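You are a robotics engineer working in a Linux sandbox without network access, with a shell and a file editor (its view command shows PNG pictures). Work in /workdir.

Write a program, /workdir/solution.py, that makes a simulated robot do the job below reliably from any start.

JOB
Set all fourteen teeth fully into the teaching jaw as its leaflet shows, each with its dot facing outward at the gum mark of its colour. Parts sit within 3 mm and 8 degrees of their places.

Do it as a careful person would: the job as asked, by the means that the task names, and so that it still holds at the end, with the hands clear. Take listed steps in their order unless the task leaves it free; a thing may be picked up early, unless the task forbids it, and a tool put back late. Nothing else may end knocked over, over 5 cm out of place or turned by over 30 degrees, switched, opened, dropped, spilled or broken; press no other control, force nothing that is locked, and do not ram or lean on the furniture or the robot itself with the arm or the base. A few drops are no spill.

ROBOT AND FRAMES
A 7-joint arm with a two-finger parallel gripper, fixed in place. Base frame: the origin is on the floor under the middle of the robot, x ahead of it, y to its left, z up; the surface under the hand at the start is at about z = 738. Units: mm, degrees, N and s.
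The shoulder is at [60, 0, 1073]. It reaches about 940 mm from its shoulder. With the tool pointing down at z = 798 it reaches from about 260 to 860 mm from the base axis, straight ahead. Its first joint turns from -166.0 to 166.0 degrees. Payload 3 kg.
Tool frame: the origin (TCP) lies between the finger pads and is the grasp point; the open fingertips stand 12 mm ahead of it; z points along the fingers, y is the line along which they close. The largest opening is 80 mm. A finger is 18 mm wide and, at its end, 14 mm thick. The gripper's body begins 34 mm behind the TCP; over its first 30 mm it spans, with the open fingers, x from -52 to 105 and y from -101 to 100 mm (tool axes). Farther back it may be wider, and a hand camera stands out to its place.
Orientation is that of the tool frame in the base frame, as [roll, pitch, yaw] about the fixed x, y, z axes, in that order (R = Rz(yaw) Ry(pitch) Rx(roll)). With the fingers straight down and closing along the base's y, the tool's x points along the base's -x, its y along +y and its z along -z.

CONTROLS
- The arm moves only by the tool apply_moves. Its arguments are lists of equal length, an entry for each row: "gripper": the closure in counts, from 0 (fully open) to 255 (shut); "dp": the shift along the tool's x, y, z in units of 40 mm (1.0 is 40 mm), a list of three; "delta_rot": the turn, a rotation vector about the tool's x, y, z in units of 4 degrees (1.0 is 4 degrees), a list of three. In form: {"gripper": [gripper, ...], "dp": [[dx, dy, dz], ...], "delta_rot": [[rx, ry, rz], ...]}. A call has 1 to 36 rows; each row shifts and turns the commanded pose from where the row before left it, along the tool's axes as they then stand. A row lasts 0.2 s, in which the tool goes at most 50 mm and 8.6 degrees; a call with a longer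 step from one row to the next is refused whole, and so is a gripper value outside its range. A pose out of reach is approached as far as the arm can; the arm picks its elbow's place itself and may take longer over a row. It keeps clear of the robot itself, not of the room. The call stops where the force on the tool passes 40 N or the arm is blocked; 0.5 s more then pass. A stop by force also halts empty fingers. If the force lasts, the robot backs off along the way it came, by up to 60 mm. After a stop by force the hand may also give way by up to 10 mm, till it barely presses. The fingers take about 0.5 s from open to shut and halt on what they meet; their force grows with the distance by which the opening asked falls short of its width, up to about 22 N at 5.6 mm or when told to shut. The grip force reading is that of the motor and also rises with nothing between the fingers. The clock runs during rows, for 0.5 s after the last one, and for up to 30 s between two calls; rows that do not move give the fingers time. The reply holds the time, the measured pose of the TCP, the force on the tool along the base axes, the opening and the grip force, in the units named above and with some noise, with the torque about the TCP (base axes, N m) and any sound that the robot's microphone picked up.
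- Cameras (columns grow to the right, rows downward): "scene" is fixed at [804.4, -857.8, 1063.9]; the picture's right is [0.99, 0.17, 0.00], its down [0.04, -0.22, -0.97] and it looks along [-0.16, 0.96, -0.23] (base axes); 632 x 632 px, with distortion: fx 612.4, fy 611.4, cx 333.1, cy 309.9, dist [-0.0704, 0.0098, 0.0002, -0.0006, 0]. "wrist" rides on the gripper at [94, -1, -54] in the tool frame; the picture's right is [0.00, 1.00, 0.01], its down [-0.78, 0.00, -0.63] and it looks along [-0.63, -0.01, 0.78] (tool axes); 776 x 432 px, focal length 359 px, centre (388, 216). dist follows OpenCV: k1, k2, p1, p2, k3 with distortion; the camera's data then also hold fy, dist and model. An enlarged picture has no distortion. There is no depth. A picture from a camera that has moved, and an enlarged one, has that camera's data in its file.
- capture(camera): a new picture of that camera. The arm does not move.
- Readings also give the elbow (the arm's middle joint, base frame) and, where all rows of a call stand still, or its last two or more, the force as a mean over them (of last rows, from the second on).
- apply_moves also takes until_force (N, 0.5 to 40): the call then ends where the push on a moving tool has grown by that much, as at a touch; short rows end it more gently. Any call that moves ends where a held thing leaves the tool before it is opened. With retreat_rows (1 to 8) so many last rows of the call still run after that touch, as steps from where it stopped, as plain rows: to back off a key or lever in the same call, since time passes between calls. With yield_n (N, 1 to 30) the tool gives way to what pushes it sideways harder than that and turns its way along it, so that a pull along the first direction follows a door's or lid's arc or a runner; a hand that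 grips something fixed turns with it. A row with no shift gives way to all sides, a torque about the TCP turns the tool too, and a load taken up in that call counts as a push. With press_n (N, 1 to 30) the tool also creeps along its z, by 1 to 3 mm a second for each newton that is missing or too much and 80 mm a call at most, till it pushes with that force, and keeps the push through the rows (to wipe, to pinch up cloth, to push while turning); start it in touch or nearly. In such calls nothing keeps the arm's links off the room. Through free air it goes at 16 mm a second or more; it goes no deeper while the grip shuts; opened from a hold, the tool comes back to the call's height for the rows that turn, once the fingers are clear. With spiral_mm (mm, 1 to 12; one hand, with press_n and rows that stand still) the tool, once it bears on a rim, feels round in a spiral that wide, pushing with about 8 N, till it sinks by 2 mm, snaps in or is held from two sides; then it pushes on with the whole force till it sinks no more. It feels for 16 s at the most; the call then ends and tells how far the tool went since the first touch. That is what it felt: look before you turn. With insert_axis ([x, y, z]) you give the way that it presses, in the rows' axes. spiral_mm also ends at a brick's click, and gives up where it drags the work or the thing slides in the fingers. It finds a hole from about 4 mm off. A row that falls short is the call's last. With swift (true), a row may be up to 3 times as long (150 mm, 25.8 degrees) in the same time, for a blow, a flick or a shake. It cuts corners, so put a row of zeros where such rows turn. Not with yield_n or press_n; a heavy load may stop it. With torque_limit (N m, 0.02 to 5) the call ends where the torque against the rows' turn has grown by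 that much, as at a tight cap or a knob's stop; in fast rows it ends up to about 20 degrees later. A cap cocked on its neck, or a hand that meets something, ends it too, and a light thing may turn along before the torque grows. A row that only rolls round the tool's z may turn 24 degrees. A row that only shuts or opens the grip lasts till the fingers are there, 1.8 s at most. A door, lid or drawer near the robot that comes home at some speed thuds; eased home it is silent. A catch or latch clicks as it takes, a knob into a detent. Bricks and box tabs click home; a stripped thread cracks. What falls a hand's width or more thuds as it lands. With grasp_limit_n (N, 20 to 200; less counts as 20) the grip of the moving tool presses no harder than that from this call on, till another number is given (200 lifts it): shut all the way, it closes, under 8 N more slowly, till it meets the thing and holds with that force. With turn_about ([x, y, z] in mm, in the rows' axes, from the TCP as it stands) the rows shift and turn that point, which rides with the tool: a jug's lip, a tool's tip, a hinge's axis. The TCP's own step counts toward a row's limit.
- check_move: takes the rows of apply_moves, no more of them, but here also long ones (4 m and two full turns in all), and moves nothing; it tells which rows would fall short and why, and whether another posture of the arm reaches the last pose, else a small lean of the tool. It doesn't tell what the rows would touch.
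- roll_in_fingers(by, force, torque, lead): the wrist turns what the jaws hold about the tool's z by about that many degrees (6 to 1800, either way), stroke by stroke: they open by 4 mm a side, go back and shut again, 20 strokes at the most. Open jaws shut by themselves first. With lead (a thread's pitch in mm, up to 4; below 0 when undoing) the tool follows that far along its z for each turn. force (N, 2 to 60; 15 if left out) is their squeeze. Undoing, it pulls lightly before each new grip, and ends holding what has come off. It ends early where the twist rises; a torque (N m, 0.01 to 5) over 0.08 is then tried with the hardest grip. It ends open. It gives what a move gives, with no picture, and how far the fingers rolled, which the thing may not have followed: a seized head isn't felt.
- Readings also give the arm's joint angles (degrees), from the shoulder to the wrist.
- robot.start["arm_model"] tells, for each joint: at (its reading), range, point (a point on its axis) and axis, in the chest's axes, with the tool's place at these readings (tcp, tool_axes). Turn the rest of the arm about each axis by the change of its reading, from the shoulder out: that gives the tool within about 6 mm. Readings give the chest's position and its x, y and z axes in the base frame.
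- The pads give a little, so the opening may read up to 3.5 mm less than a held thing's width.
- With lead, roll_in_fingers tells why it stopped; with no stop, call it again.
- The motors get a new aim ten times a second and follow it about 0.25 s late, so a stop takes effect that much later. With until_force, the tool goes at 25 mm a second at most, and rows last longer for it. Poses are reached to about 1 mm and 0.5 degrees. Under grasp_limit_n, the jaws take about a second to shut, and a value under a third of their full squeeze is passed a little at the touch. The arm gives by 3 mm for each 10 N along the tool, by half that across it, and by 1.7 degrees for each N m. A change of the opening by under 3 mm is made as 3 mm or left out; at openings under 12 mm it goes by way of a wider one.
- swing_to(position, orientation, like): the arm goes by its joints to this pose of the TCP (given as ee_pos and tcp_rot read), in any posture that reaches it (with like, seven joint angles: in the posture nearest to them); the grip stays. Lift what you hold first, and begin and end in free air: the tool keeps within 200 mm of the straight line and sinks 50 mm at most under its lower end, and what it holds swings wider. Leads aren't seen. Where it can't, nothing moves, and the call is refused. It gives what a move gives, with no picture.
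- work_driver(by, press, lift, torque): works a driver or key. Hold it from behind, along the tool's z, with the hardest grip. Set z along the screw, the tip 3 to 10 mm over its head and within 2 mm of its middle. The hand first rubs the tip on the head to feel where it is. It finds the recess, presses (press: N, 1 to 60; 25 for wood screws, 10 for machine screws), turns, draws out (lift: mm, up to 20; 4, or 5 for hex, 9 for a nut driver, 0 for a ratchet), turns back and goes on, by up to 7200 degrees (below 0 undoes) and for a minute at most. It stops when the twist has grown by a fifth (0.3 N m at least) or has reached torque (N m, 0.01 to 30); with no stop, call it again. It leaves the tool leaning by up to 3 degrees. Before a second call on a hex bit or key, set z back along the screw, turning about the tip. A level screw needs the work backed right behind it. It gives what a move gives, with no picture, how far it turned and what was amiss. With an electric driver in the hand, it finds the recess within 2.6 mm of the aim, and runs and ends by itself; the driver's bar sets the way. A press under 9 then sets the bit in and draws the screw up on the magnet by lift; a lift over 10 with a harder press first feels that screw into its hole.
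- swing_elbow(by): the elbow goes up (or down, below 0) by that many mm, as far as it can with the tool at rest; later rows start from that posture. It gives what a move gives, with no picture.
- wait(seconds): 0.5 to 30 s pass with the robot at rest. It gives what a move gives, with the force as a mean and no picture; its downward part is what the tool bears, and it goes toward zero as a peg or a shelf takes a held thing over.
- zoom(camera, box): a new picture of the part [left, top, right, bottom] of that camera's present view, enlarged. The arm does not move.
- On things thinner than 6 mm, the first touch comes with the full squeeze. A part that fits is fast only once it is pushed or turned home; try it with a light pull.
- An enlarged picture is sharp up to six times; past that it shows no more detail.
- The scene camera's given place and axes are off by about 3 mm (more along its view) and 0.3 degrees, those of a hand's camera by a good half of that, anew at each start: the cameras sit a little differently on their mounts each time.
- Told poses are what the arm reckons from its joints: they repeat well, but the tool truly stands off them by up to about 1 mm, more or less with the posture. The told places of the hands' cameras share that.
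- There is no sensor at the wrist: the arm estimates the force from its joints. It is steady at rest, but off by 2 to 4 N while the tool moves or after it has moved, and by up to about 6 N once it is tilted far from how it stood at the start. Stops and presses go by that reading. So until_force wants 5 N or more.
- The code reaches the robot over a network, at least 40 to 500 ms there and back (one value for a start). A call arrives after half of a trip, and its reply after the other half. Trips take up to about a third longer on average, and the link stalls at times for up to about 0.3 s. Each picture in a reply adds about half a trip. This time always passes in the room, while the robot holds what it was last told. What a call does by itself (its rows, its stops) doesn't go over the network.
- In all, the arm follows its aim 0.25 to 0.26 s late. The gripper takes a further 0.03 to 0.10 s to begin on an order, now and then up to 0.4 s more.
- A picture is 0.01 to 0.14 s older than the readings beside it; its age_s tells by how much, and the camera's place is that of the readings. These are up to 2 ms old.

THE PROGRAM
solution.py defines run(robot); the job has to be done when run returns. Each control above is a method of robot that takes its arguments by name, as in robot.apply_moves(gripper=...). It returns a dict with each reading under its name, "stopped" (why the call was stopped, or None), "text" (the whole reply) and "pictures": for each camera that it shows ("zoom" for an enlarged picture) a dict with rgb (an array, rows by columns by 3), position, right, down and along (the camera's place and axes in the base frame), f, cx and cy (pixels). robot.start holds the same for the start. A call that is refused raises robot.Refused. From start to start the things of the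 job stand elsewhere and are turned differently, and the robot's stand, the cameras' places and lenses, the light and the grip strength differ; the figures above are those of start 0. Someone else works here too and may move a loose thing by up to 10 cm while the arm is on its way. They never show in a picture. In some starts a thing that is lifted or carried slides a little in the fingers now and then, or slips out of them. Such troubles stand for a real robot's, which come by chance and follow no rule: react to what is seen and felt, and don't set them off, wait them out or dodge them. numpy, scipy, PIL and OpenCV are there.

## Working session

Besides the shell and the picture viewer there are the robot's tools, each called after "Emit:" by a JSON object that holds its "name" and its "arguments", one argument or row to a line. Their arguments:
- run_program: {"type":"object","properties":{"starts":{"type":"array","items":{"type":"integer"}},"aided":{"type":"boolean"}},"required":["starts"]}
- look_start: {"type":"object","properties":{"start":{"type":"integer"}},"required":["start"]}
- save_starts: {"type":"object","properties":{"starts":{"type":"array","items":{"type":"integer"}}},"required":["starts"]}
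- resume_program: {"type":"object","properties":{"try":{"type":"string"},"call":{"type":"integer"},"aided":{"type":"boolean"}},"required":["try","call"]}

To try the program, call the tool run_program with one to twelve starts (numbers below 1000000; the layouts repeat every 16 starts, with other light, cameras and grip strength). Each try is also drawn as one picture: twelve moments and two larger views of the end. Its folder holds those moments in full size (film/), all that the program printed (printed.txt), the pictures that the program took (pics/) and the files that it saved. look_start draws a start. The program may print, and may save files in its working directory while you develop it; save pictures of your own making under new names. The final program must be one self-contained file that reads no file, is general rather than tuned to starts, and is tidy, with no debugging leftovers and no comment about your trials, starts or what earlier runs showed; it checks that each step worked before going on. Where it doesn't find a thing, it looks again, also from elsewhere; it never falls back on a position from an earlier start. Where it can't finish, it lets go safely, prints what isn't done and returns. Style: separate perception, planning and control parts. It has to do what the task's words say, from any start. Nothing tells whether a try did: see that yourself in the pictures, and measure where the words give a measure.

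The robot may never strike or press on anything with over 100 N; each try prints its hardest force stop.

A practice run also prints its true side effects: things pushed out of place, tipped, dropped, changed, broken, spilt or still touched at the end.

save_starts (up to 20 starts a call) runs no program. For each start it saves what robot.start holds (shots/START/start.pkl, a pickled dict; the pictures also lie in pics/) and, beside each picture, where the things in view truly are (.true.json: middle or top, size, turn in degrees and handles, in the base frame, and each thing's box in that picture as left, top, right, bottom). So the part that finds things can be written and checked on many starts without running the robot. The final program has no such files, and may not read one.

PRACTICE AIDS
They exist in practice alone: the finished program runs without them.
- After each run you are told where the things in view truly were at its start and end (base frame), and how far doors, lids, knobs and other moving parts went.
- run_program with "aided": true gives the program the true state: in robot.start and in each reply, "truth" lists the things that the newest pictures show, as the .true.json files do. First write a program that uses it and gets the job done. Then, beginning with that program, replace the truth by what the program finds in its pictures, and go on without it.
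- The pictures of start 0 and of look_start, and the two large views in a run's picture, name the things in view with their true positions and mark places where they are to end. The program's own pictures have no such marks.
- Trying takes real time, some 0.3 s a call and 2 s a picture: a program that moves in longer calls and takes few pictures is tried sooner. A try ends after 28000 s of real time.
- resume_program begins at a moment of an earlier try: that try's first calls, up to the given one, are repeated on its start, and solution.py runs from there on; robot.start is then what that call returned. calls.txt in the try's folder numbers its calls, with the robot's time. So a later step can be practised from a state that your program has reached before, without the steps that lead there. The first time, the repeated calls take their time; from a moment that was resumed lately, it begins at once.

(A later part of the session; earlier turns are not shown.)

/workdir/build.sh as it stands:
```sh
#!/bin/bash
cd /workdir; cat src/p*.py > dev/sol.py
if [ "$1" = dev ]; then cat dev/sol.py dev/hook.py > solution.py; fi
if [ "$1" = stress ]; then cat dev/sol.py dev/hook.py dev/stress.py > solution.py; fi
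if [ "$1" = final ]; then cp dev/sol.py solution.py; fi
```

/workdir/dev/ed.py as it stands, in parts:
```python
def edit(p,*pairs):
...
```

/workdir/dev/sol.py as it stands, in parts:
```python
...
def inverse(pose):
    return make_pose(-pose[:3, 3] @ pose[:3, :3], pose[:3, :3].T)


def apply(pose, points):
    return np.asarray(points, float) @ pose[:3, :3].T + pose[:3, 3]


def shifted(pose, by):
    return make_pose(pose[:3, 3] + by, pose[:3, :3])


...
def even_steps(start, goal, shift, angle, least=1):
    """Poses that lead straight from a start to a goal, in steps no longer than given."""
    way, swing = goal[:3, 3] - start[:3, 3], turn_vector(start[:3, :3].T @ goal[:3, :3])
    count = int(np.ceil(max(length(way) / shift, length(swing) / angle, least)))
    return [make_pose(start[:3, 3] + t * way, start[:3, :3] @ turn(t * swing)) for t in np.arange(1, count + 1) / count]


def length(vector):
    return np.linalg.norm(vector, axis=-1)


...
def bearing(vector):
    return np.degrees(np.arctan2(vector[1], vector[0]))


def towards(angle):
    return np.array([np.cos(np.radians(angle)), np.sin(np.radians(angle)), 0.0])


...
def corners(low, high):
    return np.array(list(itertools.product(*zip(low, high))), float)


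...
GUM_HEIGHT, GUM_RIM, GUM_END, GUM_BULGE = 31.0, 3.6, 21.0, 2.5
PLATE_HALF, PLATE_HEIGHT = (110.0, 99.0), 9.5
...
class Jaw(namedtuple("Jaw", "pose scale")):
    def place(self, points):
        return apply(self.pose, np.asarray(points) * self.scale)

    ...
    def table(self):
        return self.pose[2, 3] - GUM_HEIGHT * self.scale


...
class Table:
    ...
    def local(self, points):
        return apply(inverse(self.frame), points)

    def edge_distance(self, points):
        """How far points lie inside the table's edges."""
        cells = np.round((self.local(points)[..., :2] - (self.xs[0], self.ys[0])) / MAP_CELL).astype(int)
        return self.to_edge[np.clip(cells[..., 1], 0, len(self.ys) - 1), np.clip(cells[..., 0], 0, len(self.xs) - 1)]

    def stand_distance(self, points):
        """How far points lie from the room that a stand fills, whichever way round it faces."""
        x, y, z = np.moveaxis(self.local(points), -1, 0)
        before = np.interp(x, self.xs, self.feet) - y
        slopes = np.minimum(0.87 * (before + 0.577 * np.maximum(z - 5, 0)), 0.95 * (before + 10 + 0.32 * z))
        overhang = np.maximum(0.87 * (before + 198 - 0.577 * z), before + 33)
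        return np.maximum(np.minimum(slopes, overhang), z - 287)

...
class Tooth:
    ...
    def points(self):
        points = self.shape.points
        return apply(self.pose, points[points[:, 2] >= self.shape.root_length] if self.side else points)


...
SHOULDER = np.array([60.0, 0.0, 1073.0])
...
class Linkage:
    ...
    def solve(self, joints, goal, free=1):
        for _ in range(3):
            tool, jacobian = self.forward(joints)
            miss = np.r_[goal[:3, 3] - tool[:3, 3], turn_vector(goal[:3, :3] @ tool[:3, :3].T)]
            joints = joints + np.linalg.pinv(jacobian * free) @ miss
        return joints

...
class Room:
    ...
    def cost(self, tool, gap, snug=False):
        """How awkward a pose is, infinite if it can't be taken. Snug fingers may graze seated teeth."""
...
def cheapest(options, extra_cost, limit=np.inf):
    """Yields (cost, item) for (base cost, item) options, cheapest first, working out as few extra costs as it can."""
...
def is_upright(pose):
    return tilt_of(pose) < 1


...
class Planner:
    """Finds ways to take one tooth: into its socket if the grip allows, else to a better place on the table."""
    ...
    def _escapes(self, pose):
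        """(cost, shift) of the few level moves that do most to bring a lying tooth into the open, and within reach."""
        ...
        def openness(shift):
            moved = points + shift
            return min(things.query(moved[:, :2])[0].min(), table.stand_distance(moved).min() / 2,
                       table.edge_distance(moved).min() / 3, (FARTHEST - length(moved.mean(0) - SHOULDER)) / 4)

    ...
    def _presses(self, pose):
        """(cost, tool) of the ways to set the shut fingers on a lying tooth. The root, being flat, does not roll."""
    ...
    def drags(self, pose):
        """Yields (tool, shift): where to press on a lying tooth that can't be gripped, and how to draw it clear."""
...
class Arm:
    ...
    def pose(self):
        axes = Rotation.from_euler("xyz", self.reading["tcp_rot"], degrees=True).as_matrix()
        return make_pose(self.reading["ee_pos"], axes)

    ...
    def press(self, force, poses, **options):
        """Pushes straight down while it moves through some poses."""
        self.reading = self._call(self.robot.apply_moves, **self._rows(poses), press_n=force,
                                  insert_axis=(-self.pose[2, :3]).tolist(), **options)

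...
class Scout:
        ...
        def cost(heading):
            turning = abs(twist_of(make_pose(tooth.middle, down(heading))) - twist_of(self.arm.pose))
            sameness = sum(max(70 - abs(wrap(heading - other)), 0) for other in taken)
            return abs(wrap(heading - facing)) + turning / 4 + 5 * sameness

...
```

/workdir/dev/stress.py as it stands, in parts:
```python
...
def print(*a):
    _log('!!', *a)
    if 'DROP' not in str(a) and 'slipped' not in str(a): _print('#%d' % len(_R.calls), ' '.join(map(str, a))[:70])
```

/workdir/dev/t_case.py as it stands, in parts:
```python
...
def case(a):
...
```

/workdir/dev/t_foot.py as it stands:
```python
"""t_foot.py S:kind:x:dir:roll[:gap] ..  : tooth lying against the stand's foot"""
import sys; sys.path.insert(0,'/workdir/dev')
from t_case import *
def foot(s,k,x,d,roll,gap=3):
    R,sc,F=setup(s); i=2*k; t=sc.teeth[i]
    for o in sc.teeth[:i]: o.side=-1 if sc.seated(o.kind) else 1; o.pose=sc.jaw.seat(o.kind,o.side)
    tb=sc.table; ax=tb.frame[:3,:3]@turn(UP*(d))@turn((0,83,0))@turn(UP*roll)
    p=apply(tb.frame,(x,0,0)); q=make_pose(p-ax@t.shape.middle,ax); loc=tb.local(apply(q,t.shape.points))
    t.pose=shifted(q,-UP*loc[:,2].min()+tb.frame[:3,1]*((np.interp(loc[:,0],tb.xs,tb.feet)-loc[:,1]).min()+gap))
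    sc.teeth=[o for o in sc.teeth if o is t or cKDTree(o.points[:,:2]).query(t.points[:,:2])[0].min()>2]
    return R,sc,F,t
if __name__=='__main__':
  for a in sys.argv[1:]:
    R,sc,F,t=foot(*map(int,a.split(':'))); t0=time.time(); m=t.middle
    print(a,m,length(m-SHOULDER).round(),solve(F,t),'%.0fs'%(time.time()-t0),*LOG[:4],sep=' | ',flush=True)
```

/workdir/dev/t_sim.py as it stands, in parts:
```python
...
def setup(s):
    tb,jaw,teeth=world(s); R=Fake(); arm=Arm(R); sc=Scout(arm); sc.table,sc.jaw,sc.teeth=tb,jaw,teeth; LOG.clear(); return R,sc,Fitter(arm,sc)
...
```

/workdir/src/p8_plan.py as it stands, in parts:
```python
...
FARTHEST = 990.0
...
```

```bash
cd /workdir && export OMP_NUM_THREADS=1; A=$(python -c "
import random; random.seed(1)
print(' '.join('%d:%d:%d:%d:%d'%(s,random.randrange(7),x,random.choice((0,180)),random.choice((0,90,180))) for s in (1,3,6,9) for x in (-300,-200,-100,0,100,200,260,300)))"); set -- $A; (timeout 560 python -u dev/t_foot.py ${@:1:16} > /tmp/f1.txt 2>&1 &); timeout 560 python -u dev/t_foot.py ${@:17:16} > /tmp/f2.txt 2>&1; sleep 5; cat /tmp/f1.txt /tmp/f2.txt | grep -v "few views" | cut -c1-230
```

```text
1:1:-300:0:90 | [434. 666. 749.] | 830.0 | 3 | 9s | large incisor [434. 666.] t83 h23 phi89 p-20 o+7 (5) -> [379. 428.] t85 p-19 (16) 7s | large incisor [384. 405.] t85 h32 phi0 p-25 o+14 (7) -> [342. 393.] t0 p+60 (11) 1s
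1:0:-200:180:90 | [511. 603. 748.] | 821.0 | 4 | 25s | small incisor [511. 603.] t83 NONE 12s | DRAG [ -7. -27.] pitch 40 | small incisor [504. 576.] t83 h23 phi89 p+0 o+14 (5) -> [405. 413.] t85 p+0 (25) 10s | small incisor [384.
1:3:-100:180:0 | [586. 537. 748.] | 819.0 | 4 | 85s | small premolar [586. 537.] t83 NONE 77s | DRAG [-35. -20.] pitch -25 | small premolar [552. 517.] t83 h21 phi0 p+0 o+14 (16) -> [406. 405.] t85 p+0 (21) 5s | small premolar [38
1:0:0:180:0 | [668. 479. 747.] | 840.0 | 4 | 21s | small incisor [668. 479.] t83 NONE 11s | DRAG [-28. -28.] pitch -25 | small incisor [639. 450.] t83 h23 phi0 p+0 o+14 (12) -> [405. 413.] t85 p+0 (26) 7s | small incisor [384. 405
1:6:100:180:90 | [747. 417. 754.] | 865.0 | 3 | 9s | small molar [747. 417.] t83 h19 phi89 p-20 o+14 (5) -> [382. 416.] t85 p-19 (15) 6s | small molar [367. 403.] t85 h35 phi0 p-20 o+14 (28) -> [278. 446.] t0 p+65 (8) 2s
1:4:200:0:180 | [827. 357. 749.] | 906.0 | 3 | 6s | large premolar [827. 357.] t83 h21 phi0 p-25 o+14 (6) -> [659. 131.] t85 p-24 (19) 4s | large premolar [675. 117.] t85 h32 phi90 p-25 o+14 (19) -> [675. 117.] t0 p+60 (11) 1s
1:3:260:180:180 | [874. 320. 748.] | 933.0 | 6 | 39s | small premolar [874. 320.] t83 NONE 10s | large molar [797. 298.] t0 h28 phi0 p-10 o+14 (13) -> [367. 403.] t0 p-9 (52) 0s | small premolar [874. 320.] t83 NONE 10s | small pr
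1:6:300:0:180 | [903. 292. 753.] | 948.0 | 4 | 29s | small molar [903. 292.] t83 NONE 11s | DRAG [-27.  -7.] pitch 62 | small molar [876. 285.] t83 h20 phi0 p+49 o+14 (6) -> [678. 115.] t85 p+49 (9) 15s | small molar [694. 102.] t
6:2:-300:0:90 | [475. 666. 745.] | 850.0 | 4 | 31s | canine [475. 666.] t83 NONE 13s | DRAG [-28. -28.] pitch -25 | canine [446. 637.] t83 h25 phi89 p-8 o+7 (7) -> [232. 540.] t85 p-7 (23) 15s | canine [251. 521.] t85 h32 phi0 p-2
6:6:-200:0:0 | [536. 586. 748.] | 823.0 | 3 | 6s | small molar [536. 586.] t83 h19 phi0 p-20 o+14 (8) -> [250. 474.] t85 p-19 (21) 4s | small molar [268. 486.] t85 h35 phi90 p-20 o+14 (15) -> [268. 486.] t0 p+65 (11) 1s
6:5:-100:180:0 | [603. 511. 749.] | 813.0 | 3 | 7s | large molar [603. 511.] t83 h20 phi0 p-14 o+14 (4) -> [268. 474.] t85 p-14 (40) 5s | large molar [259. 495.] t85 h32 phi90 p+45 o+14 (10) -> [259. 495.] t0 p-40 (11) 1s
6:5:0:180:180 | [672. 440. 749.] | 821.0 | 3 | 8s | large molar [672. 440.] t83 h20 phi0 p-20 o+14 (5) -> [272. 513.] t85 p-19 (32) 5s | large molar [259. 495.] t85 h32 phi90 p-20 o+14 (32) -> [259. 495.] t0 p+65 (8) 1s
6:5:100:180:180 | [745. 371. 749.] | 844.0 | 3 | 6s | large molar [745. 371.] t83 h20 phi0 p-14 o+14 (3) -> [847. -34.] t85 p-14 (36) 4s | large molar [838. -13.] t85 h32 phi90 p-20 o+14 (13) -> [838. -13.] t0 p+65 (8) 1s
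6:6:200:0:90 | [818. 302. 748.] | 878.0 | 3 | 6s | small molar [818. 302.] t83 h19 phi89 p-20 o+14 (7) -> [583. 135.] t85 p-19 (29) 4s | small molar [602. 126.] t85 h31 phi0 p-25 o+14 (19) -> [602. 126.] t0 p+60 (13) 1s
6:2:260:180:180 | [865. 264. 743.] | 909.0 | 3 | 17s | canine [865. 264.] t83 h25 phi0 p-20 o+14 (6) -> [728.  27.] t85 p-19 (10) 15s | canine [703.  39.] t85 h28 phi90 p-25 o+14 (12) -> [711.  -3.] t0 p+60 (9) 1s
6:3:300:0:90 | [894. 237. 745.] | 928.0 | 4 | 24s | small premolar [894. 237.] t83 NONE 11s | DRAG [-20. -20.] pitch 52 | small premolar [875. 217.] t83 h21 phi89 p-20 o+7 (9) -> [608. 154.] t85 p-19 (28) 10s | small premolar [594
9:1:-300:180:90 | [466. 557. 749.] | 762.0 | 4 | 35s | large incisor [466. 557.] t83 NONE 13s | DRAG [-11. -11.] pitch -25 | large incisor [454. 546.] t83 h24 phi89 p-8 o+14 (7) -> [581.   5.] t85 p-7 (14) 18s | large incisor [556
9:5:-200:0:90 | [521. 473. 756.] | 733.0 | 3 | 5s | large molar [521. 473.] t83 h20 phi89 p-20 o+14 (10) -> [ 797. -133.] t85 p-19 (22) 3s | large molar [ 789. -155.] t85 h27 phi0 p-29 o+14 (12) -> [ 789. -155.] t0 p+55 (10) 0s
9:4:-100:180:0 | [586. 397. 750.] | 734.0 | 0 | 8s | large premolar [586. 397.] t83 NONE 7s
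9:3:0:0:0 | [653. 323. 749.] | 749.0 | 3 | 10s | small premolar [653. 323.] t83 h22 phi0 p-20 o+7 (3) -> [577.  22.] t85 p-19 (20) 8s | small premolar [556.   9.] t85 h28 phi90 p-25 o+14 (19) -> [556.   9.] t0 p+60 (10) 1s
9:4:100:180:90 | [721. 250. 753.] | 776.0 | 0 | 21s | large premolar [721. 250.] t83 NONE 10s | small molar [745. 141.] t0 h27 phi89 p+0 o+14 (35) -> [ 789. -155.] t0 p+0 (54) 0s | large premolar [721. 250.] t83 NONE 9s
9:3:200:0:90 | [790. 177. 751.] | 817.0 | 4 | 29s | small premolar [790. 177.] t83 NONE 14s | DRAG [ -7. -27.] pitch -25 | small premolar [783. 150.] t83 h22 phi89 p-9 o+16 (7) -> [ 805. -141.] t85 p-9 (19) 12s | small premolar [ 
9:0:260:180:180 | [830. 132. 747.] | 846.0 | 5 | 35s | small incisor [830. 132.] t83 NONE 11s | DRAG [-24. -14.] pitch -25 | small incisor [806. 118.] t83 NONE 12s | small premolar [821.  72.] t0 h28 phi0 p+0 o+14 (16) -> [ 781. -
9:6:300:180:180 | [851.  97. 754.] | 858.0 | 3 | 7s | small molar [851.  97.] t83 h19 phi0 p-20 o+14 (8) -> [ 797. -175.] t85 p-19 (19) 4s | small molar [ 789. -155.] t85 h32 phi90 p-20 o+14 (12) -> [ 789. -155.] t0 p+65 (8) 1s
```

```bash
cd /workdir && export OMP_NUM_THREADS=1; grep -v "few views" /tmp/f1.txt | tail -n +9 | cut -c1-150; python - <<'E'
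import sys; sys.path.insert(0,'dev')
from t_foot import *
print(PLATE_HALF,PLATE_HEIGHT,GUM_HEIGHT)
for s in range(16):
    R,sc,F=setup(s); c=sc.table.local(sc.jaw.place(corners((-PLATE_HALF[0],PLATE_HALF[1],0),(*PLATE_HALF,0))))
    print(s,np.unique((np.interp(c[:,0],sc.table.xs,sc.table.feet)-c[:,1]).round()),end='; ')
for a in ((9,4,-100,180,0),(9,4,100,180,90)):
    R,sc,F,t=foot(*a); print(t.middle, apply(inverse(sc.jaw.pose),t.middle)/sc.jaw.scale)
    room=sc.room(t); P=Planner(room,t)
    print('escapes',[(round(c),s) for c,s in P._escapes(t.pose)][:6], cKDTree(room.points).query(t.points)[0].min())
    print(len(list(itertools.islice(cheapest(P._presses(t.pose), lambda tool: room.cost(tool, 0)), 40))), len(list(P.drags(t.pose))))
E
```

```text
3:0:-300:180:0 | [349. 669. 741.] | 801.0 | 5 | 37s | small incisor [349. 669.] t83 NONE 11s | small incisor [314. 648.] t0 h28 phi89 p-14 o+14 (15) -
(110.0, 99.0) 9.5 31.0
0 [ 57. 277.]; 1 [ 74. 111.]; 2 [ 77. 112.]; 3 [39. 44.]; 4 [22. 71.]; 5 [37. 64.]; 6 [26. 30.]; 7 [51. 76.]; 8 [ 55. 103.]; 9 [27. 29.]; 10 [36. 55.]; 11 [40. 60.]; 12 [ 58. 121.]; 13 [30. 88.]; 14 [24. 65.]; 15 [23. 44.]; [586. 397. 750.] [-85. 114. -22.]
escapes [] 3.6037599568652974
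15 0
[721. 250. 753.] [ 92. 115. -19.]
escapes [] 7.576246869038108
16 0
```

```bash
cd /workdir && export OMP_NUM_THREADS=1; python -c "
import random; random.seed(1)
print(' '.join('%d:%d:%d:%d:%d'%(s,random.randrange(7),x,random.choice((0,180)),random.choice((0,90,180))) for s in (1,3,6,9) for x in (-300,-200,-100,0,100,200,260,300)))" | cut -d' ' -f9-16; grep -c -i "drag" runs/01[6-9]*/log.txt runs/02*/log.txt | grep -v ":0"; grep -i "drag" runs/017*/log.txt runs/02*/log.txt | cut -c1-200 | head -30; cat dev/stress.py
```

```text
3:0:-300:180:0 3:0:-200:0:180 3:4:-100:0:90 3:5:0:0:90 3:5:100:0:180 3:1:200:180:90 3:4:260:0:90 3:1:300:0:90
runs/017_start3008/log.txt:4
runs/017_start3015/log.txt:1
runs/017_start3016/log.txt:4
runs/017_start3020/log.txt:1
runs/023_start5009/log.txt:2
runs/017_start3008/log.txt:#470 _drag True [524.3 167.8 759.3] t86 y153 ERR[-16.7 -0.2 0.3] t86 y+5
runs/017_start3008/log.txt:#486 _drag True [562.5 133.6 759.0] t85 y-134 ERR[20.5 -34.4 0.0] t86 y+1
runs/017_start3008/log.txt:#524 _drag True [557.4 121.2 760.0] t90 y-96 ERR[10.4 -38.8 1.0] t90 y-0
runs/017_start3008/log.txt:#596 _drag True [692.5 160.9 745.5] t86 y-125 ERR[-19.5 -20.1 -0.5] t86 y+0
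runs/017_start3015/log.txt:#685 _drag True [607.1 301.0 753.6] t85 y105 ERR[20.1 35.0 -0.4] t85 y+3
runs/017_start3016/log.txt:#390 _drag False [530.6 245.4 766.7] t89 y173 ERR[0.6 -0.6 -0.3] t88 y+0
runs/017_start3016/log.txt:#434 _drag False [530.7 245.3 766.8] t87 y174 ERR[0.7 -0.7 -0.2] t88 y+1
runs/017_start3016/log.txt:#499 _drag True [530.4 261.6 766.6] t87 y174 ERR[0.4 15.6 -0.4] t88 y+1
runs/017_start3016/log.txt:#514 _drag True [538.2 284.0 766.9] t92 y163 ERR[8.2 27.0 -1.1] t92 y-1
runs/017_start3020/log.txt:#2009 _drag True [680.0 291.0 739.1] t85 y-176 ERR[-10.0 -39.0 0.1] t86 y-4
runs/023_start5009/log.txt:#284 _drag True [855.3 261.1 747.1] t85 y-150 ERR[13.3 -24.9 0.1] t85 y-4
runs/023_start5009/log.txt:#290 _drag False [856.2 266.2 747.4] t85 y-141 ERR[-0.8 0.2 0.4] t85 y+2

# ---- stress: deliberate drops at awkward places, a shifted jaw, a needless press ----
_travel = Scout.travel; _DROPS = [0]; _RNG = []
def _rng():
    if not _RNG: _RNG.append(np.random.default_rng(int(abs(_R.start['ee_pos'][0] * 10 + _R.start['ee_pos'][1] * 1000))))
    return _RNG[0]
def _target(self, rng, kind):
    t = self.table
    if kind == 'gum': return self.jaw.place(GUM_POINTS[rng.integers(len(GUM_POINTS))]) + towards(rng.uniform(0, 360)) * rng.uniform(0, 35)
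    if kind == 'rack' and t.racks: return apply(t.racks[rng.integers(len(t.racks))].pose, (rng.uniform(-110, 110), rng.uniform(-65, 65), 0))
    x = rng.uniform(-300, 300); return apply(t.frame, (x, np.interp(x, t.xs, t.feet) - rng.uniform(45, 90), 0))
def _stress_travel(self, way):
    rng = _rng()
    if way and self.held and _DROPS[0] < 6 and rng.random() < 0.33:
        kind = rng.choice(['gum', 'gum', 'gum', 'rack', 'rack', 'stand'])
        for _ in range(40):
            q = _target(self, rng, kind); p = way[rng.integers(len(way))].copy(); p[:3, 3] = (q[0], q[1], self.table.z + rng.uniform(65, 100))
            if self.table.edge_distance(p[:3, 3]) > 110 and strain(p) < np.inf and self.room().passable(p, 60, apply(self.grasp.held, self.held.shape.points)):
                w = self.way_to(p)
                if w:
                    _travel(self, w); _DROPS[0] += 1
                    a = self.arm; a.aim_gap(a.gap + 16); d = towards(rng.uniform(0, 360)) * 4 + UP * 2
                    rows = a._rows([shifted(a.pose, d * k) for k in (1, 2, 2, 2)]); rows['gripper'][0] = 255
                    a.reading = a.robot.apply_moves(**rows)
                    a.slide(shifted(a.pose, UP * 25)); a.set_gap(0)
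                    raise self.lose(self.held, "DROP " + kind)
    return _travel(self, way)
Scout.travel = _stress_travel
_fit_pair = Fitter.fit_pair; _DONE = []
def _stress_pair(self, kind):
    rng, sc, a = _rng(), self.scout, self.arm
    if kind is KINDS[3] and not _DONE and self.trouble_spot is None:
        _DONE.append(1); u = rng.random()
        try:
            if u < 0.3:
                for side, way in itertools.product((1, -1), (1, -1)):
                    seat = sc.jaw.seat(KINDS[5], side); tool = make_pose(np.r_[seat[:2, 3], sc.jaw.pose[2, 3] + 2], down(bearing(way * seat[:3, 0])))
                    w = sc.way_to(shifted(tool, UP * 60))
                    if w:
                        _travel(sc, w); a.slide(tool, until_force=10); a.set_gap(0)
                        a.slide(shifted(turned(a.pose, turn(UP * rng.uniform(-12, 12)), sc.jaw.pose[:3, 3]), -sc.table.frame[:3, 1] * 22), 4)
                        a.set_gap(80); a.slide(shifted(a.pose, UP * 60)); print('JAW SHIFTED'); break
            elif u < 0.55 and sc.seated():
                t = sc.seated()[rng.integers(len(sc.seated()))]; self._press_down(t, 3.0); print('PRESSED', t.kind.name)
        except Setback as e: print('stress', e)
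    return _fit_pair(self, kind)
Fitter.fit_pair = _stress_pair
def print(*a):
    _log('!!', *a)
    if 'DROP' not in str(a) and 'slipped' not in str(a): _print('#%d' % len(_R.calls), ' '.join(map(str, a))[:70])
```

```bash
cd /workdir && export OMP_NUM_THREADS=1; (timeout 400 python -u dev/t_foot.py 3:4:-100:0:90 3:5:0:0:90 3:5:100:0:180 3:1:200:180:90 3:4:260:0:90 3:1:300:0:90 > /tmp/f2.txt 2>&1 &); cat > /tmp/h.py <<'E'
import sys; sys.path.insert(0,'/workdir/dev')
from t_foot import *
R,sc,F,t=foot(3,0,-200,0,180)
class L(list):
    def append(s,x): print(x,flush=True)
t_sim.LOG=L(); import t_case; t_case.LOG=t_sim.LOG
_l=Planner._leads_on
def lo(s,p):
    t0=time.time(); r=_l(s,p)
    if not is_upright(p): print('lo',p[:2,3],round(bearing(p[:3,2])),r,'%.1f'%(time.time()-t0),end='; ',flush=True)
    return r
Planner._leads_on=lo
print(solve(F,t))
E
timeout 200 python -u /tmp/h.py | cut -c1-2500; cut -c1-200 /tmp/f2.txt
```

```text
small incisor [421. 600.] t83 NONE 18s
DRAG [-35. -20.] pitch -25
lo [373. 581.] -43 False 0.5; lo [517. 161.] -83 True 0.3; lo [522. 161.] -93 True 0.6; lo [513. 160.] -73 True 0.6; small incisor [386. 580.] t83 h23 phi0 p+0 o+15 (6) -> [517. 161.] t85 p+0 (31) 13s
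small incisor [521. 135.] t85 h28 phi90 p-25 o+14 (19) -> [756.   1.] t0 p+60 (10) 1s
4
3:4:-100:0:90 | [492. 529. 746.] | 757.0 | 4 | 23s | large premolar [492. 529.] t83 NONE 15s | DRAG [-27.   7.] pitch -25 | large premolar [464. 536.] t83 h20 phi89 p-10 o+14 (7) -> [769.  33.] t85 p-
3:5:0:0:90 | [561. 457. 749.] | 751.0 | 3 | 6s | large molar [561. 457.] t83 h20 phi89 p-20 o+14 (8) -> [770.  25.] t85 p-19 (17) 4s | large molar [773.   1.] t85 h27 phi0 p-25 o+14 (22) -> [773.   1.
3:5:100:0:180 | [650. 405. 750.] | 785.0 | 3 | 5s | large molar [650. 405.] t83 h20 phi0 p-14 o+14 (3) -> [770.  25.] t85 p-14 (17) 3s | large molar [773.   1.] t85 h27 phi90 p-29 o+14 (13) -> [773.  
```

```bash
cd /workdir && export OMP_NUM_THREADS=1; sleep 90; cut -c1-200 /tmp/f2.txt | tail -3;  python - <<'E'
import sys; sys.path.insert(0,'dev'); from ed import edit
edit('p8','(16, 28, 40)):','(16, 28, 40, 72, 108, 148)):',
'''        escapes = []
        for heading, distance in itertools.product(range(0, 360, 15), (16, 28, 40, 72, 108, 148)):
            course = [openness(towards(heading) * way) for way in range(0, distance + 1, 4)]
            stays_free = min(course) > min(course[0], 4) - 1 and course[2] > min(course[0] + 0.5, 2)
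            if stays_free and course[-1] > course[0] + 3:
                escapes.append((2 * max(24 - course[-1], 0) + distance / 4, towards(heading) * distance))
''','''        escapes = []
        for heading, distance in itertools.product(range(0, 360, 15), (16, 28, 40, 72, 108, 148)):
            course = [openness(towards(heading) * way) for way in range(0, distance + 1, 4)]
            stays_free = min(course) > min(course[0], 4) - 1 and course[2] > min(course[0] + 0.5, 2)
            if stays_free and course[-1] > course[0] + 3:
                escapes.append((2 * max(24 - course[-1], 0) + distance / 4, towards(heading) * distance))
''')
E
./build.sh; python - <<'E'
import sys; sys.path.insert(0,'dev')
from t_foot import *
np.set_printoptions(precision=1)
for a in ((9,4,-100,180,0),(9,4,100,180,90)):
    R,sc,F,t=foot(*a); np.set_printoptions(precision=1)
    room=sc.room(t); P=Planner(room,t); table=sc.table; points=t.points
    things = cKDTree(room.points[room.points[:, 2] > points[:, 2].min() + 3, :2])
    print('escapes',[(round(c),s) for c,s in P._escapes(t.pose)][:6])
    for h in (-10,-5,0,180,185,190):
        d=towards(bearing(table.frame[:3,0])+h)
        print(h,np.array([things.query((points+d*w)[:,:2])[0].min() for w in range(0,110,8)]),np.array([table.stand_distance(points+d*w).min() for w in range(0,110,16)]))
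E
```

```text
3:1:200:180:90 | [731. 347. 743.] | 825.0 | 3 | 15s | large incisor [731. 347.] t83 h23 phi89 p-20 o+14 (4) -> [547. 134.] t85 p-19 (25) 12s | large incisor [521. 135.] t85 h32 phi0 p-20 o+14 (28) -> 
3:4:260:0:90 | [778. 309. 746.] | 847.0 | 3 | 12s | large premolar [778. 309.] t83 h21 phi89 p-25 o+14 (5) -> [497. 136.] t85 p-24 (20) 10s | large premolar [521. 135.] t85 h32 phi0 p-20 o+14 (10) -> 
3:1:300:0:90 | [810. 285. 743.] | 868.0 | 3 | 18s | large incisor [810. 285.] t83 h23 phi89 p-29 o+14 (5) -> [796.   3.] t85 p-29 (11) 16s | large incisor [799. -23.] t85 h28 phi0 p-25 o+14 (19) -> [7
escapes [(39, array([  28. , -104.3,    0. ])), (39, array([-93.5,  54. ,   0. ])), (41, array([  -0., -108.,    0.])), (44, array([-62.4,  36. ,   0. ])), (52, array([-69.5,  18.6,   0. ])), (59, array([  -0., -148.,    0.]))]
-10 [3.6 2.4 0.6 0.1 0.  0.1 0.1 0.5 0.2 0.2 0.1 0.3 0.5 0.2] [-1.2  1.2  3.6  6.   8.4 10.8 13.3]
-5 [3.6 3.  1.9 1.2 0.9 0.1 0.3 0.3 0.3 0.6 0.1 0.8 0.7 0.3] [-1.2 -0.   1.2  2.4  3.6  4.8  6. ]
0 [3.6 3.7 3.3 3.  3.1 2.3 2.4 2.1 1.7 1.9 1.  1.1 1.1 0.6] [-1.2 -1.2 -1.2 -1.2 -1.2 -1.2 -1.2]
180 [ 3.6  4.4  4.2  4.5  6.1  7.5 10.  11.1 16.1 22.5 29.8 37.3 45.  52.8] [-1.2 -1.2 -0.2  0.5  0.5  1.5  3.3]
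185 [ 3.6  3.7  2.9  2.5  3.4  4.9  5.9  6.8 12.6 19.9 27.6 35.4 43.3 51.2] [-1.2 -0.   2.2  4.1  5.3  7.6 10.6]
190 [ 3.6  3.   1.6  1.   0.9  2.9  1.8  3.1 10.6 18.4 26.4 34.4 42.2 42.4] [-1.2  1.2  4.6  7.7 10.2 13.6 17.8]
escapes [(32, array([-104.3,   28. ,    0. ])), (55, array([ 36. , -62.4,   0. ])), (58, array([ -0., -72.,   0.])), (59, array([  74. , -128.2,    0. ])), (62, array([-143. ,   38.3,    0. ])), (64, array([-148.,    0.,    0.]))]
-10 [ 7.3  5.4  3.9  2.4  0.7  0.9  4.8 10.7 17.9 16.8 14.3 11.6  9.1  6.8] [-0.5  2.   4.4  6.8  9.2 12.2 15.8]
-5 [ 7.3  6.1  5.2  4.4  3.2  3.5  8.1 13.5 20.2 22.7 20.7 18.8 17.3 15.7] [-0.5  0.7  2.   3.2  4.4  6.3  8.6]
0 [ 7.3  6.8  6.5  6.5  5.9  6.6 11.  16.8 23.  28.8 27.5 26.4 25.3 24.4] [-0.5 -0.5 -0.5 -0.5 -0.5  0.4  1.3]
180 [ 7.3  7.2  7.7  7.8  8.   8.6  8.5  9.   9.1  9.3  9.8  9.8 10.2 10.4] [-0.5 -0.5 -0.5 -0.5 -1.4 -3.8 -5.7]
185 [7.3 6.5 6.4 5.8 5.3 5.2 4.3 4.3 3.7 3.1 3.3 2.2 2.3 1.7] [-0.5  0.7  2.   3.2  3.5  2.3  1.6]
190 [7.3 5.8 5.1 3.7 2.7 2.1 0.3 0.3 0.4 0.2 0.3 0.2 0.7 0.3] [-0.5  2.   4.4  6.8  8.5  8.5  8.8]
```

```bash
cd /workdir && export OMP_NUM_THREADS=1; cat > dev/t_esc.py <<'E'
import sys; sys.path.insert(0,'/workdir/dev')
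from t_foot import *
for a in '017_start3008:470 017_start3008:486 017_start3008:524 017_start3008:596 017_start3015:685 017_start3016:390 017_start3016:499 017_start3016:514 017_start3020:2009 023_start5009:284 023_start5009:290 9:4:-100:180:0 9:4:100:180:90 9:0:260:180:180 1:6:300:0:180 6:3:300:0:90 3:4:-100:0:90'.split():
    R,sc,F,t=case(a) if '_' in a else foot(*map(int,a.split(':'))); t0=time.time(); P=Planner(sc.room(t),t); e=P._escapes(t.pose); d=next(P.drags(t.pose),None)
    print(a,len(e),[(round(c),*s[:2].round().astype(int).tolist()) for c,s in e[:4]],d and d[1][:2],'%.1fs'%(time.time()-t0),flush=True)
E
cp src_bak_025/p8_plan.py src/p8_plan.py; ./build.sh; python dev/t_esc.py
python - <<'E'
import sys; sys.path.insert(0,'dev'); from ed import edit
edit('p8',('        def openness(shift):','    def _presses(self, pose):'),'''        def gaps(shift):
            moved = points + shift
            return (things.query(moved[:, :2])[0].min(), table.stand_distance(moved).min() / 2,
                    table.edge_distance(moved).min() / 3, (FARTHEST - length(moved.mean(0) - SHOULDER)) / 4)

        escapes = []
        for heading in bearing(pose[:3, 2]) + np.r_[0:360:15, -5, 5, 175, 185]:
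            shifts = np.outer(range(0, 149, 4), towards(heading))
            course = np.array([gaps(shift) for shift in shifts])
            closes_in = (course < np.minimum(np.maximum.accumulate(course), 3) - 1).any(1)
            comes_away, openness = course[2, 0] > min(course[0, 0] + 0.5, 2), course.min(1)
            escapes += [(2 * max(24 - openness[end], 0) + end, shifts[end]) for end in (4, 7, 10, 18, 27, 37)
                        if comes_away and not closes_in[:end + 1].any() and openness[end] > openness[0] + 3]
        return sorted(escapes, key=lambda escape: escape[0])[:12]

''')
edit('p9','''                    arm.press(7, [arm.pose] * 4 + even_steps(arm.pose, shifted(arm.pose, shift), 1.5, 1))
''','''                    arm.press(7, [shifted(arm.pose, shift * max(row, 0) / 32) for row in range(-3, 33)])
''')
E
./build.sh; echo; python dev/t_esc.py
```

```text
017_start3008:470 8 [(20, 20, -35), (31, 28, -28), (33, 20, -20), (34, -16, 0)] [ 20. -35.] 0.6s
017_start3008:486 12 [(17, 20, -35), (31, 10, -39), (32, 14, -24), (33, 8, -14)] [ 20. -35.] 0.6s
017_start3008:524 12 [(10, 10, -39), (19, 20, -35), (27, 14, -24), (28, 7, -27)] [ 10. -39.] 0.6s
017_start3008:596 12 [(27, -10, -39), (30, -20, -20), (31, -14, -24), (32, 0, -40)] [-20. -20.] 0.6s
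017_start3015:685 10 [(27, 20, 35), (30, 14, 24), (31, 4, 15), (35, 8, 14)] [20. 35.] 0.6s
017_start3016:390 1 [(34, 0, 16)] [ 0. 16.] 0.6s
017_start3016:499 1 [(33, 0, 16)] [ 0. 16.] 0.7s
017_start3016:514 1 [(34, 7, 27)] [ 7. 27.] 0.6s
017_start3020:2009 12 [(10, -39, -10), (10, -35, -20), (10, -28, -28), (10, -20, -35)] [-10. -39.] 0.5s
023_start5009:284 12 [(10, 7, -27), (10, 14, -24), (14, 20, -35), (15, 20, -20)] [  7. -27.] 0.4s
023_start5009:290 0 [] None 0.4s
9:4:-100:180:0 0 [] None 0.4s
9:4:100:180:90 0 [] None 0.4s
9:0:260:180:180 12 [(33, -24, -14), (34, -40, 0), (35, -39, -10), (35, -27, -7)] [-24. -14.] 0.5s
1:6:300:0:180 12 [(24, -28, -28), (25, -20, -35), (26, -35, -20), (27, -10, -39)] [-27.  -7.] 0.5s
6:3:300:0:90 12 [(24, -28, -28), (25, -20, -35), (25, -35, -20), (28, -10, -39)] [-20. -20.] 0.4s
3:4:-100:0:90 7 [(43, -16, 0), (45, 4, -15), (46, -27, 7), (46, -15, 4)] [-27.   7.] 0.5s

017_start3008:470 12 [(18, 28, -66), (18, 44, -57), (22, 25, -32), (27, 42, -100)] [ 28. -66.] 0.7s
017_start3008:486 12 [(18, 30, -65), (19, 46, -55), (22, 17, -36), (27, 45, -98)] [ 30. -65.] 0.8s
017_start3008:524 12 [(11, 16, -37), (12, 6, -40), (18, 29, -66), (18, 45, -56)] [ 29. -66.] 0.8s
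017_start3008:596 12 [(18, -19, -69), (21, -1, -72), (27, -11, -39), (28, -29, -104)] [ -1. -72.] 0.8s
017_start3015:685 12 [(18, 24, 68), (27, 61, 89), (27, 41, 59), (29, 5, 15)] [24. 68.] 0.8s
017_start3016:390 0 [] None 0.8s
017_start3016:499 0 [] None 0.8s
017_start3016:514 7 [(20, 38, 61), (27, 57, 92), (33, 15, 37), (40, 43, 142)] [57. 92.] 0.7s
017_start3020:2009 12 [(10, -38, -12), (10, -34, -22), (10, -27, -30), (10, -18, -36)] [ -9. -39.] 0.7s
023_start5009:284 12 [(9, 8, -27), (10, 15, -24), (15, 21, -34), (16, 13, -9)] [  8. -27.] 0.6s
023_start5009:290 0 [] None 0.6s
9:4:-100:180:0 3 [(59, -51, 51), (63, -77, 76), (70, -105, 104)] [-51.  51.] 0.7s
9:4:100:180:90 2 [(64, 62, -88), (71, 86, -121)] [ 62. -88.] 0.7s
9:0:260:180:180 12 [(32, -36, -17), (34, -25, -12), (36, -40, 3), (36, -28, -5)] [-25. -12.] 0.7s
1:6:300:0:180 12 [(23, -72, -7), (24, -25, -31), (25, -67, -25), (25, -33, -23)] [-40.  -4.] 0.7s
6:3:300:0:90 12 [(24, -29, -28), (24, -72, 1), (25, -20, -34), (25, -35, -20)] [-20. -20.] 0.6s
3:4:-100:0:90 12 [(43, -16, -1), (45, -16, 3), (45, 5, -15), (46, 1, -16)] [-64.  33.] 0.7s
```

```bash
cd /workdir && export OMP_NUM_THREADS=1; python - <<'E'
import sys; sys.path.insert(0,'dev'); from ed import edit
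edit('p8',('        escapes = []\n','    def _presses(self, pose):'),'''        escapes = []
        for heading in np.r_[0:360:15, bearing(pose[:3, 2]) + np.array([-5, 0, 5, 175, 180, 185])]:
            course = np.array([gaps(towards(heading) * way) for way in range(0, DRAG_LENGTHS[-1][1] + 1, 4)])
            closes_in = (course < np.minimum(np.maximum.accumulate(course), 3) - 1).any(1)
            comes_away, openness = course[2, 0] > min(course[0, 0] + 0.5, 2), course.min(1)
            for cost, way in DRAG_LENGTHS:
                if comes_away and not closes_in[:way // 4 + 1].any() and openness[way // 4] > openness[0] + 3:
                    escapes.append((cost + 2 * max(24 - openness[way // 4], 0), towards(heading) * way))
        return sorted(escapes, key=lambda escape: escape[0])[:12]

''','''PRESS_STYLES = ((0, -5), (0, 5), (25, -9), (-25, 9), (40, -9), (52, -9), (62, -9))
''','''PRESS_STYLES = ((0, -5), (0, 5), (25, -9), (-25, 9), (40, -9), (52, -9), (62, -9))

# How far a tooth may be dragged, each after its cost.
DRAG_LENGTHS = ((4, 16), (7, 28), (10, 40), (50, 72), (60, 108), (70, 148))
''')
E
./build.sh; python dev/t_esc.py; python - <<'E'
import sys; sys.path.insert(0,'dev')
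from t_foot import *
for a in ('017_start3016:390','023_start5009:290'):
    R,sc,F,t=case(a); np.set_printoptions(precision=1)
    room=sc.room(t); table=sc.table; points=t.points
    things = cKDTree(room.points[room.points[:, 2] > points[:, 2].min() + 3, :2])
    print(a,t.middle,apply(inverse(sc.jaw.pose),t.middle))
    for h in (90,) if '3016' in a else range(0,360,30):
        d=towards(h)
        print(h,np.array([things.query((points+d*w)[:,:2])[0].min() for w in range(0,41,4)]),np.array([table.stand_distance(points+d*w).min() for w in range(0,41,8)]))
E
```

```text
017_start3008:470 12 [(20, 20, -35), (31, 28, -28), (33, 20, -20), (34, -16, 0)] [ 20. -35.] 0.8s
017_start3008:486 12 [(17, 20, -35), (31, 10, -39), (32, 14, -24), (33, 8, -14)] [ 20. -35.] 0.9s
017_start3008:524 12 [(10, 10, -39), (19, 20, -35), (27, 14, -24), (28, 7, -27)] [ 10. -39.] 0.9s
017_start3008:596 12 [(27, -10, -39), (30, -20, -20), (31, -14, -24), (32, 0, -40)] [-20. -20.] 0.8s
017_start3015:685 12 [(27, 20, 35), (30, 14, 24), (31, 4, 15), (35, 8, 14)] [20. 35.] 0.9s
017_start3016:390 1 [(34, 0, 16)] [ 0. 16.] 0.9s
017_start3016:499 1 [(33, 0, 16)] [ 0. 16.] 0.9s
017_start3016:514 8 [(33, 15, 37), (34, 7, 27), (57, 36, 62), (60, 54, 94)] [15. 37.] 0.8s
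017_start3020:2009 12 [(10, -39, -10), (10, -35, -20), (10, -28, -28), (10, -20, -35)] [-10. -39.] 0.8s
023_start5009:284 12 [(10, 7, -27), (10, 14, -24), (14, 20, -35), (15, 20, -20)] [  7. -27.] 0.7s
023_start5009:290 0 [] None 0.7s
9:4:-100:180:0 6 [(91, -51, 51), (91, -51, 51), (96, -77, 76), (96, -76, 76)] [-51.  51.] 0.7s
9:4:100:180:90 2 [(97, 62, -88), (104, 86, -121)] [ 62. -88.] 0.7s
9:0:260:180:180 12 [(33, -24, -14), (34, -40, 0), (35, -39, -10), (35, -27, -7)] [-24. -14.] 0.7s
1:6:300:0:180 12 [(24, -28, -28), (25, -20, -35), (26, -35, -20), (27, -10, -39)] [-27.  -7.] 0.7s
6:3:300:0:90 12 [(24, -28, -28), (25, -20, -35), (25, -35, -20), (28, -10, -39)] [-20. -20.] 0.7s
3:4:-100:0:90 12 [(43, -16, 0), (45, 4, -15), (46, -27, 7), (46, -15, 4)] [-27.   7.] 0.8s
017_start3016:390 [530.6 245.4 766.7] [ -6.  -19.9 -11.3]
90 [6.1 6.8 7.6 8.3 9.2 8.8 7.4 5.6 3.7 2.4 2.2] [162.5 157.8 153.2 148.5 143.8 139.1]
023_start5009:290 [856.2 266.2 747.4] [264.5 170.2 -24.3]
0 [24.3 27.9 31.7 35.5 39.2 42.7 46.3 50.  53.5 55.7 57.9] [42.5 38.1 33.6 29.2 24.8 20.3]
30 [24.3 26.7 29.3 31.4 33.9 36.6 39.5 42.2 45.  48.1 51.2] [42.5 36.  29.5 22.9 16.4  9.9]
60 [24.3 24.9 25.3 25.7 26.6 27.6 28.7 30.3 32.3 34.7 37.3] [42.5 35.7 28.8 21.9 15.1  8.2]
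90 [24.3 22.8 21.3 19.5 18.4 17.2 16.3 16.4 17.4 18.8 20. ] [42.5 37.2 31.8 26.4 21.1 15.7]
120 [24.3 21.1 18.2 15.  11.5  8.3  6.2  2.6  1.   0.8  0.8] [42.5 40.1 37.7 35.2 32.8 30.4]
150 [24.3 20.3 16.3 12.4  8.4  4.6  1.9  0.1  0.3  0.6  0.5] [42.5 43.7 44.8 46.  47.2 48.3]
180 [24.3 20.7 17.3 14.2 11.4  8.1  5.4  3.1  0.3  0.8  0.3] [42.5 47.  51.4 55.8 60.3 64.7]
210 [24.3 22.2 20.6 19.3 18.  17.4 14.3 10.7  7.5  3.6  1. ] [42.5 49.  55.6 62.1 68.6 75.1]
240 [24.3 24.2 24.8 23.9 19.9 15.9 11.9  7.9  3.9  0.7  0.5] [42.5 49.4 56.2 63.1 70.  76.8]
270 [24.3 26.2 28.5 25.8 22.4 19.2 15.8 12.6  9.1  6.1  2.5] [42.5 47.9 53.2 58.6 64.  69.3]
300 [24.3 27.6 31.1 30.5 28.7 26.8 25.1 23.4 21.5 19.7 18. ] [42.5 44.9 47.4 49.8 52.2 54.7]
330 [24.3 28.3 32.3 36.2 36.8 37.1 37.3 37.5 37.7 38.  38.3] [42.5 41.4 40.2 39.  37.9 36.7]
```

```bash
cd /workdir && export OMP_NUM_THREADS=1; timeout 500 python -u dev/t_foot.py 9:4:-100:180:0 9:4:100:180:90 | cut -c1-330; python dev/unused.py; ./build.sh dev
```

```text
9:4:-100:180:0 | [586. 397. 750.] | 734.0 | 4 | 18s | large premolar [586. 397.] t83 NONE 8s | DRAG [-51.  51.] pitch -25 | large premolar [535. 448.] t83 h21 phi0 p-14 o+14 (8) -> [576.  21.] t85 p-14 (15) 7s | large premolar [556.   9.] t85 h32 phi90 p-25 o+14 (19) -> [556.   9.] t0 p+60 (14) 1s
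9:4:100:180:90 | [721. 250. 753.] | 776.0 | 4 | 18s | large premolar [721. 250.] t83 NONE 10s | DRAG [ 62. -88.] pitch -25 | large premolar [784. 162.] t83 h20 phi89 p-10 o+14 (5) -> [ 805. -141.] t85 p-9 (15) 5s | large premolar [ 781. -145.] t85 h32 phi0 p-25 o+14 (16) -> [ 781. -145.] t0 p+60 (14) 0s
2346 lines; >120: 0 max 120
```

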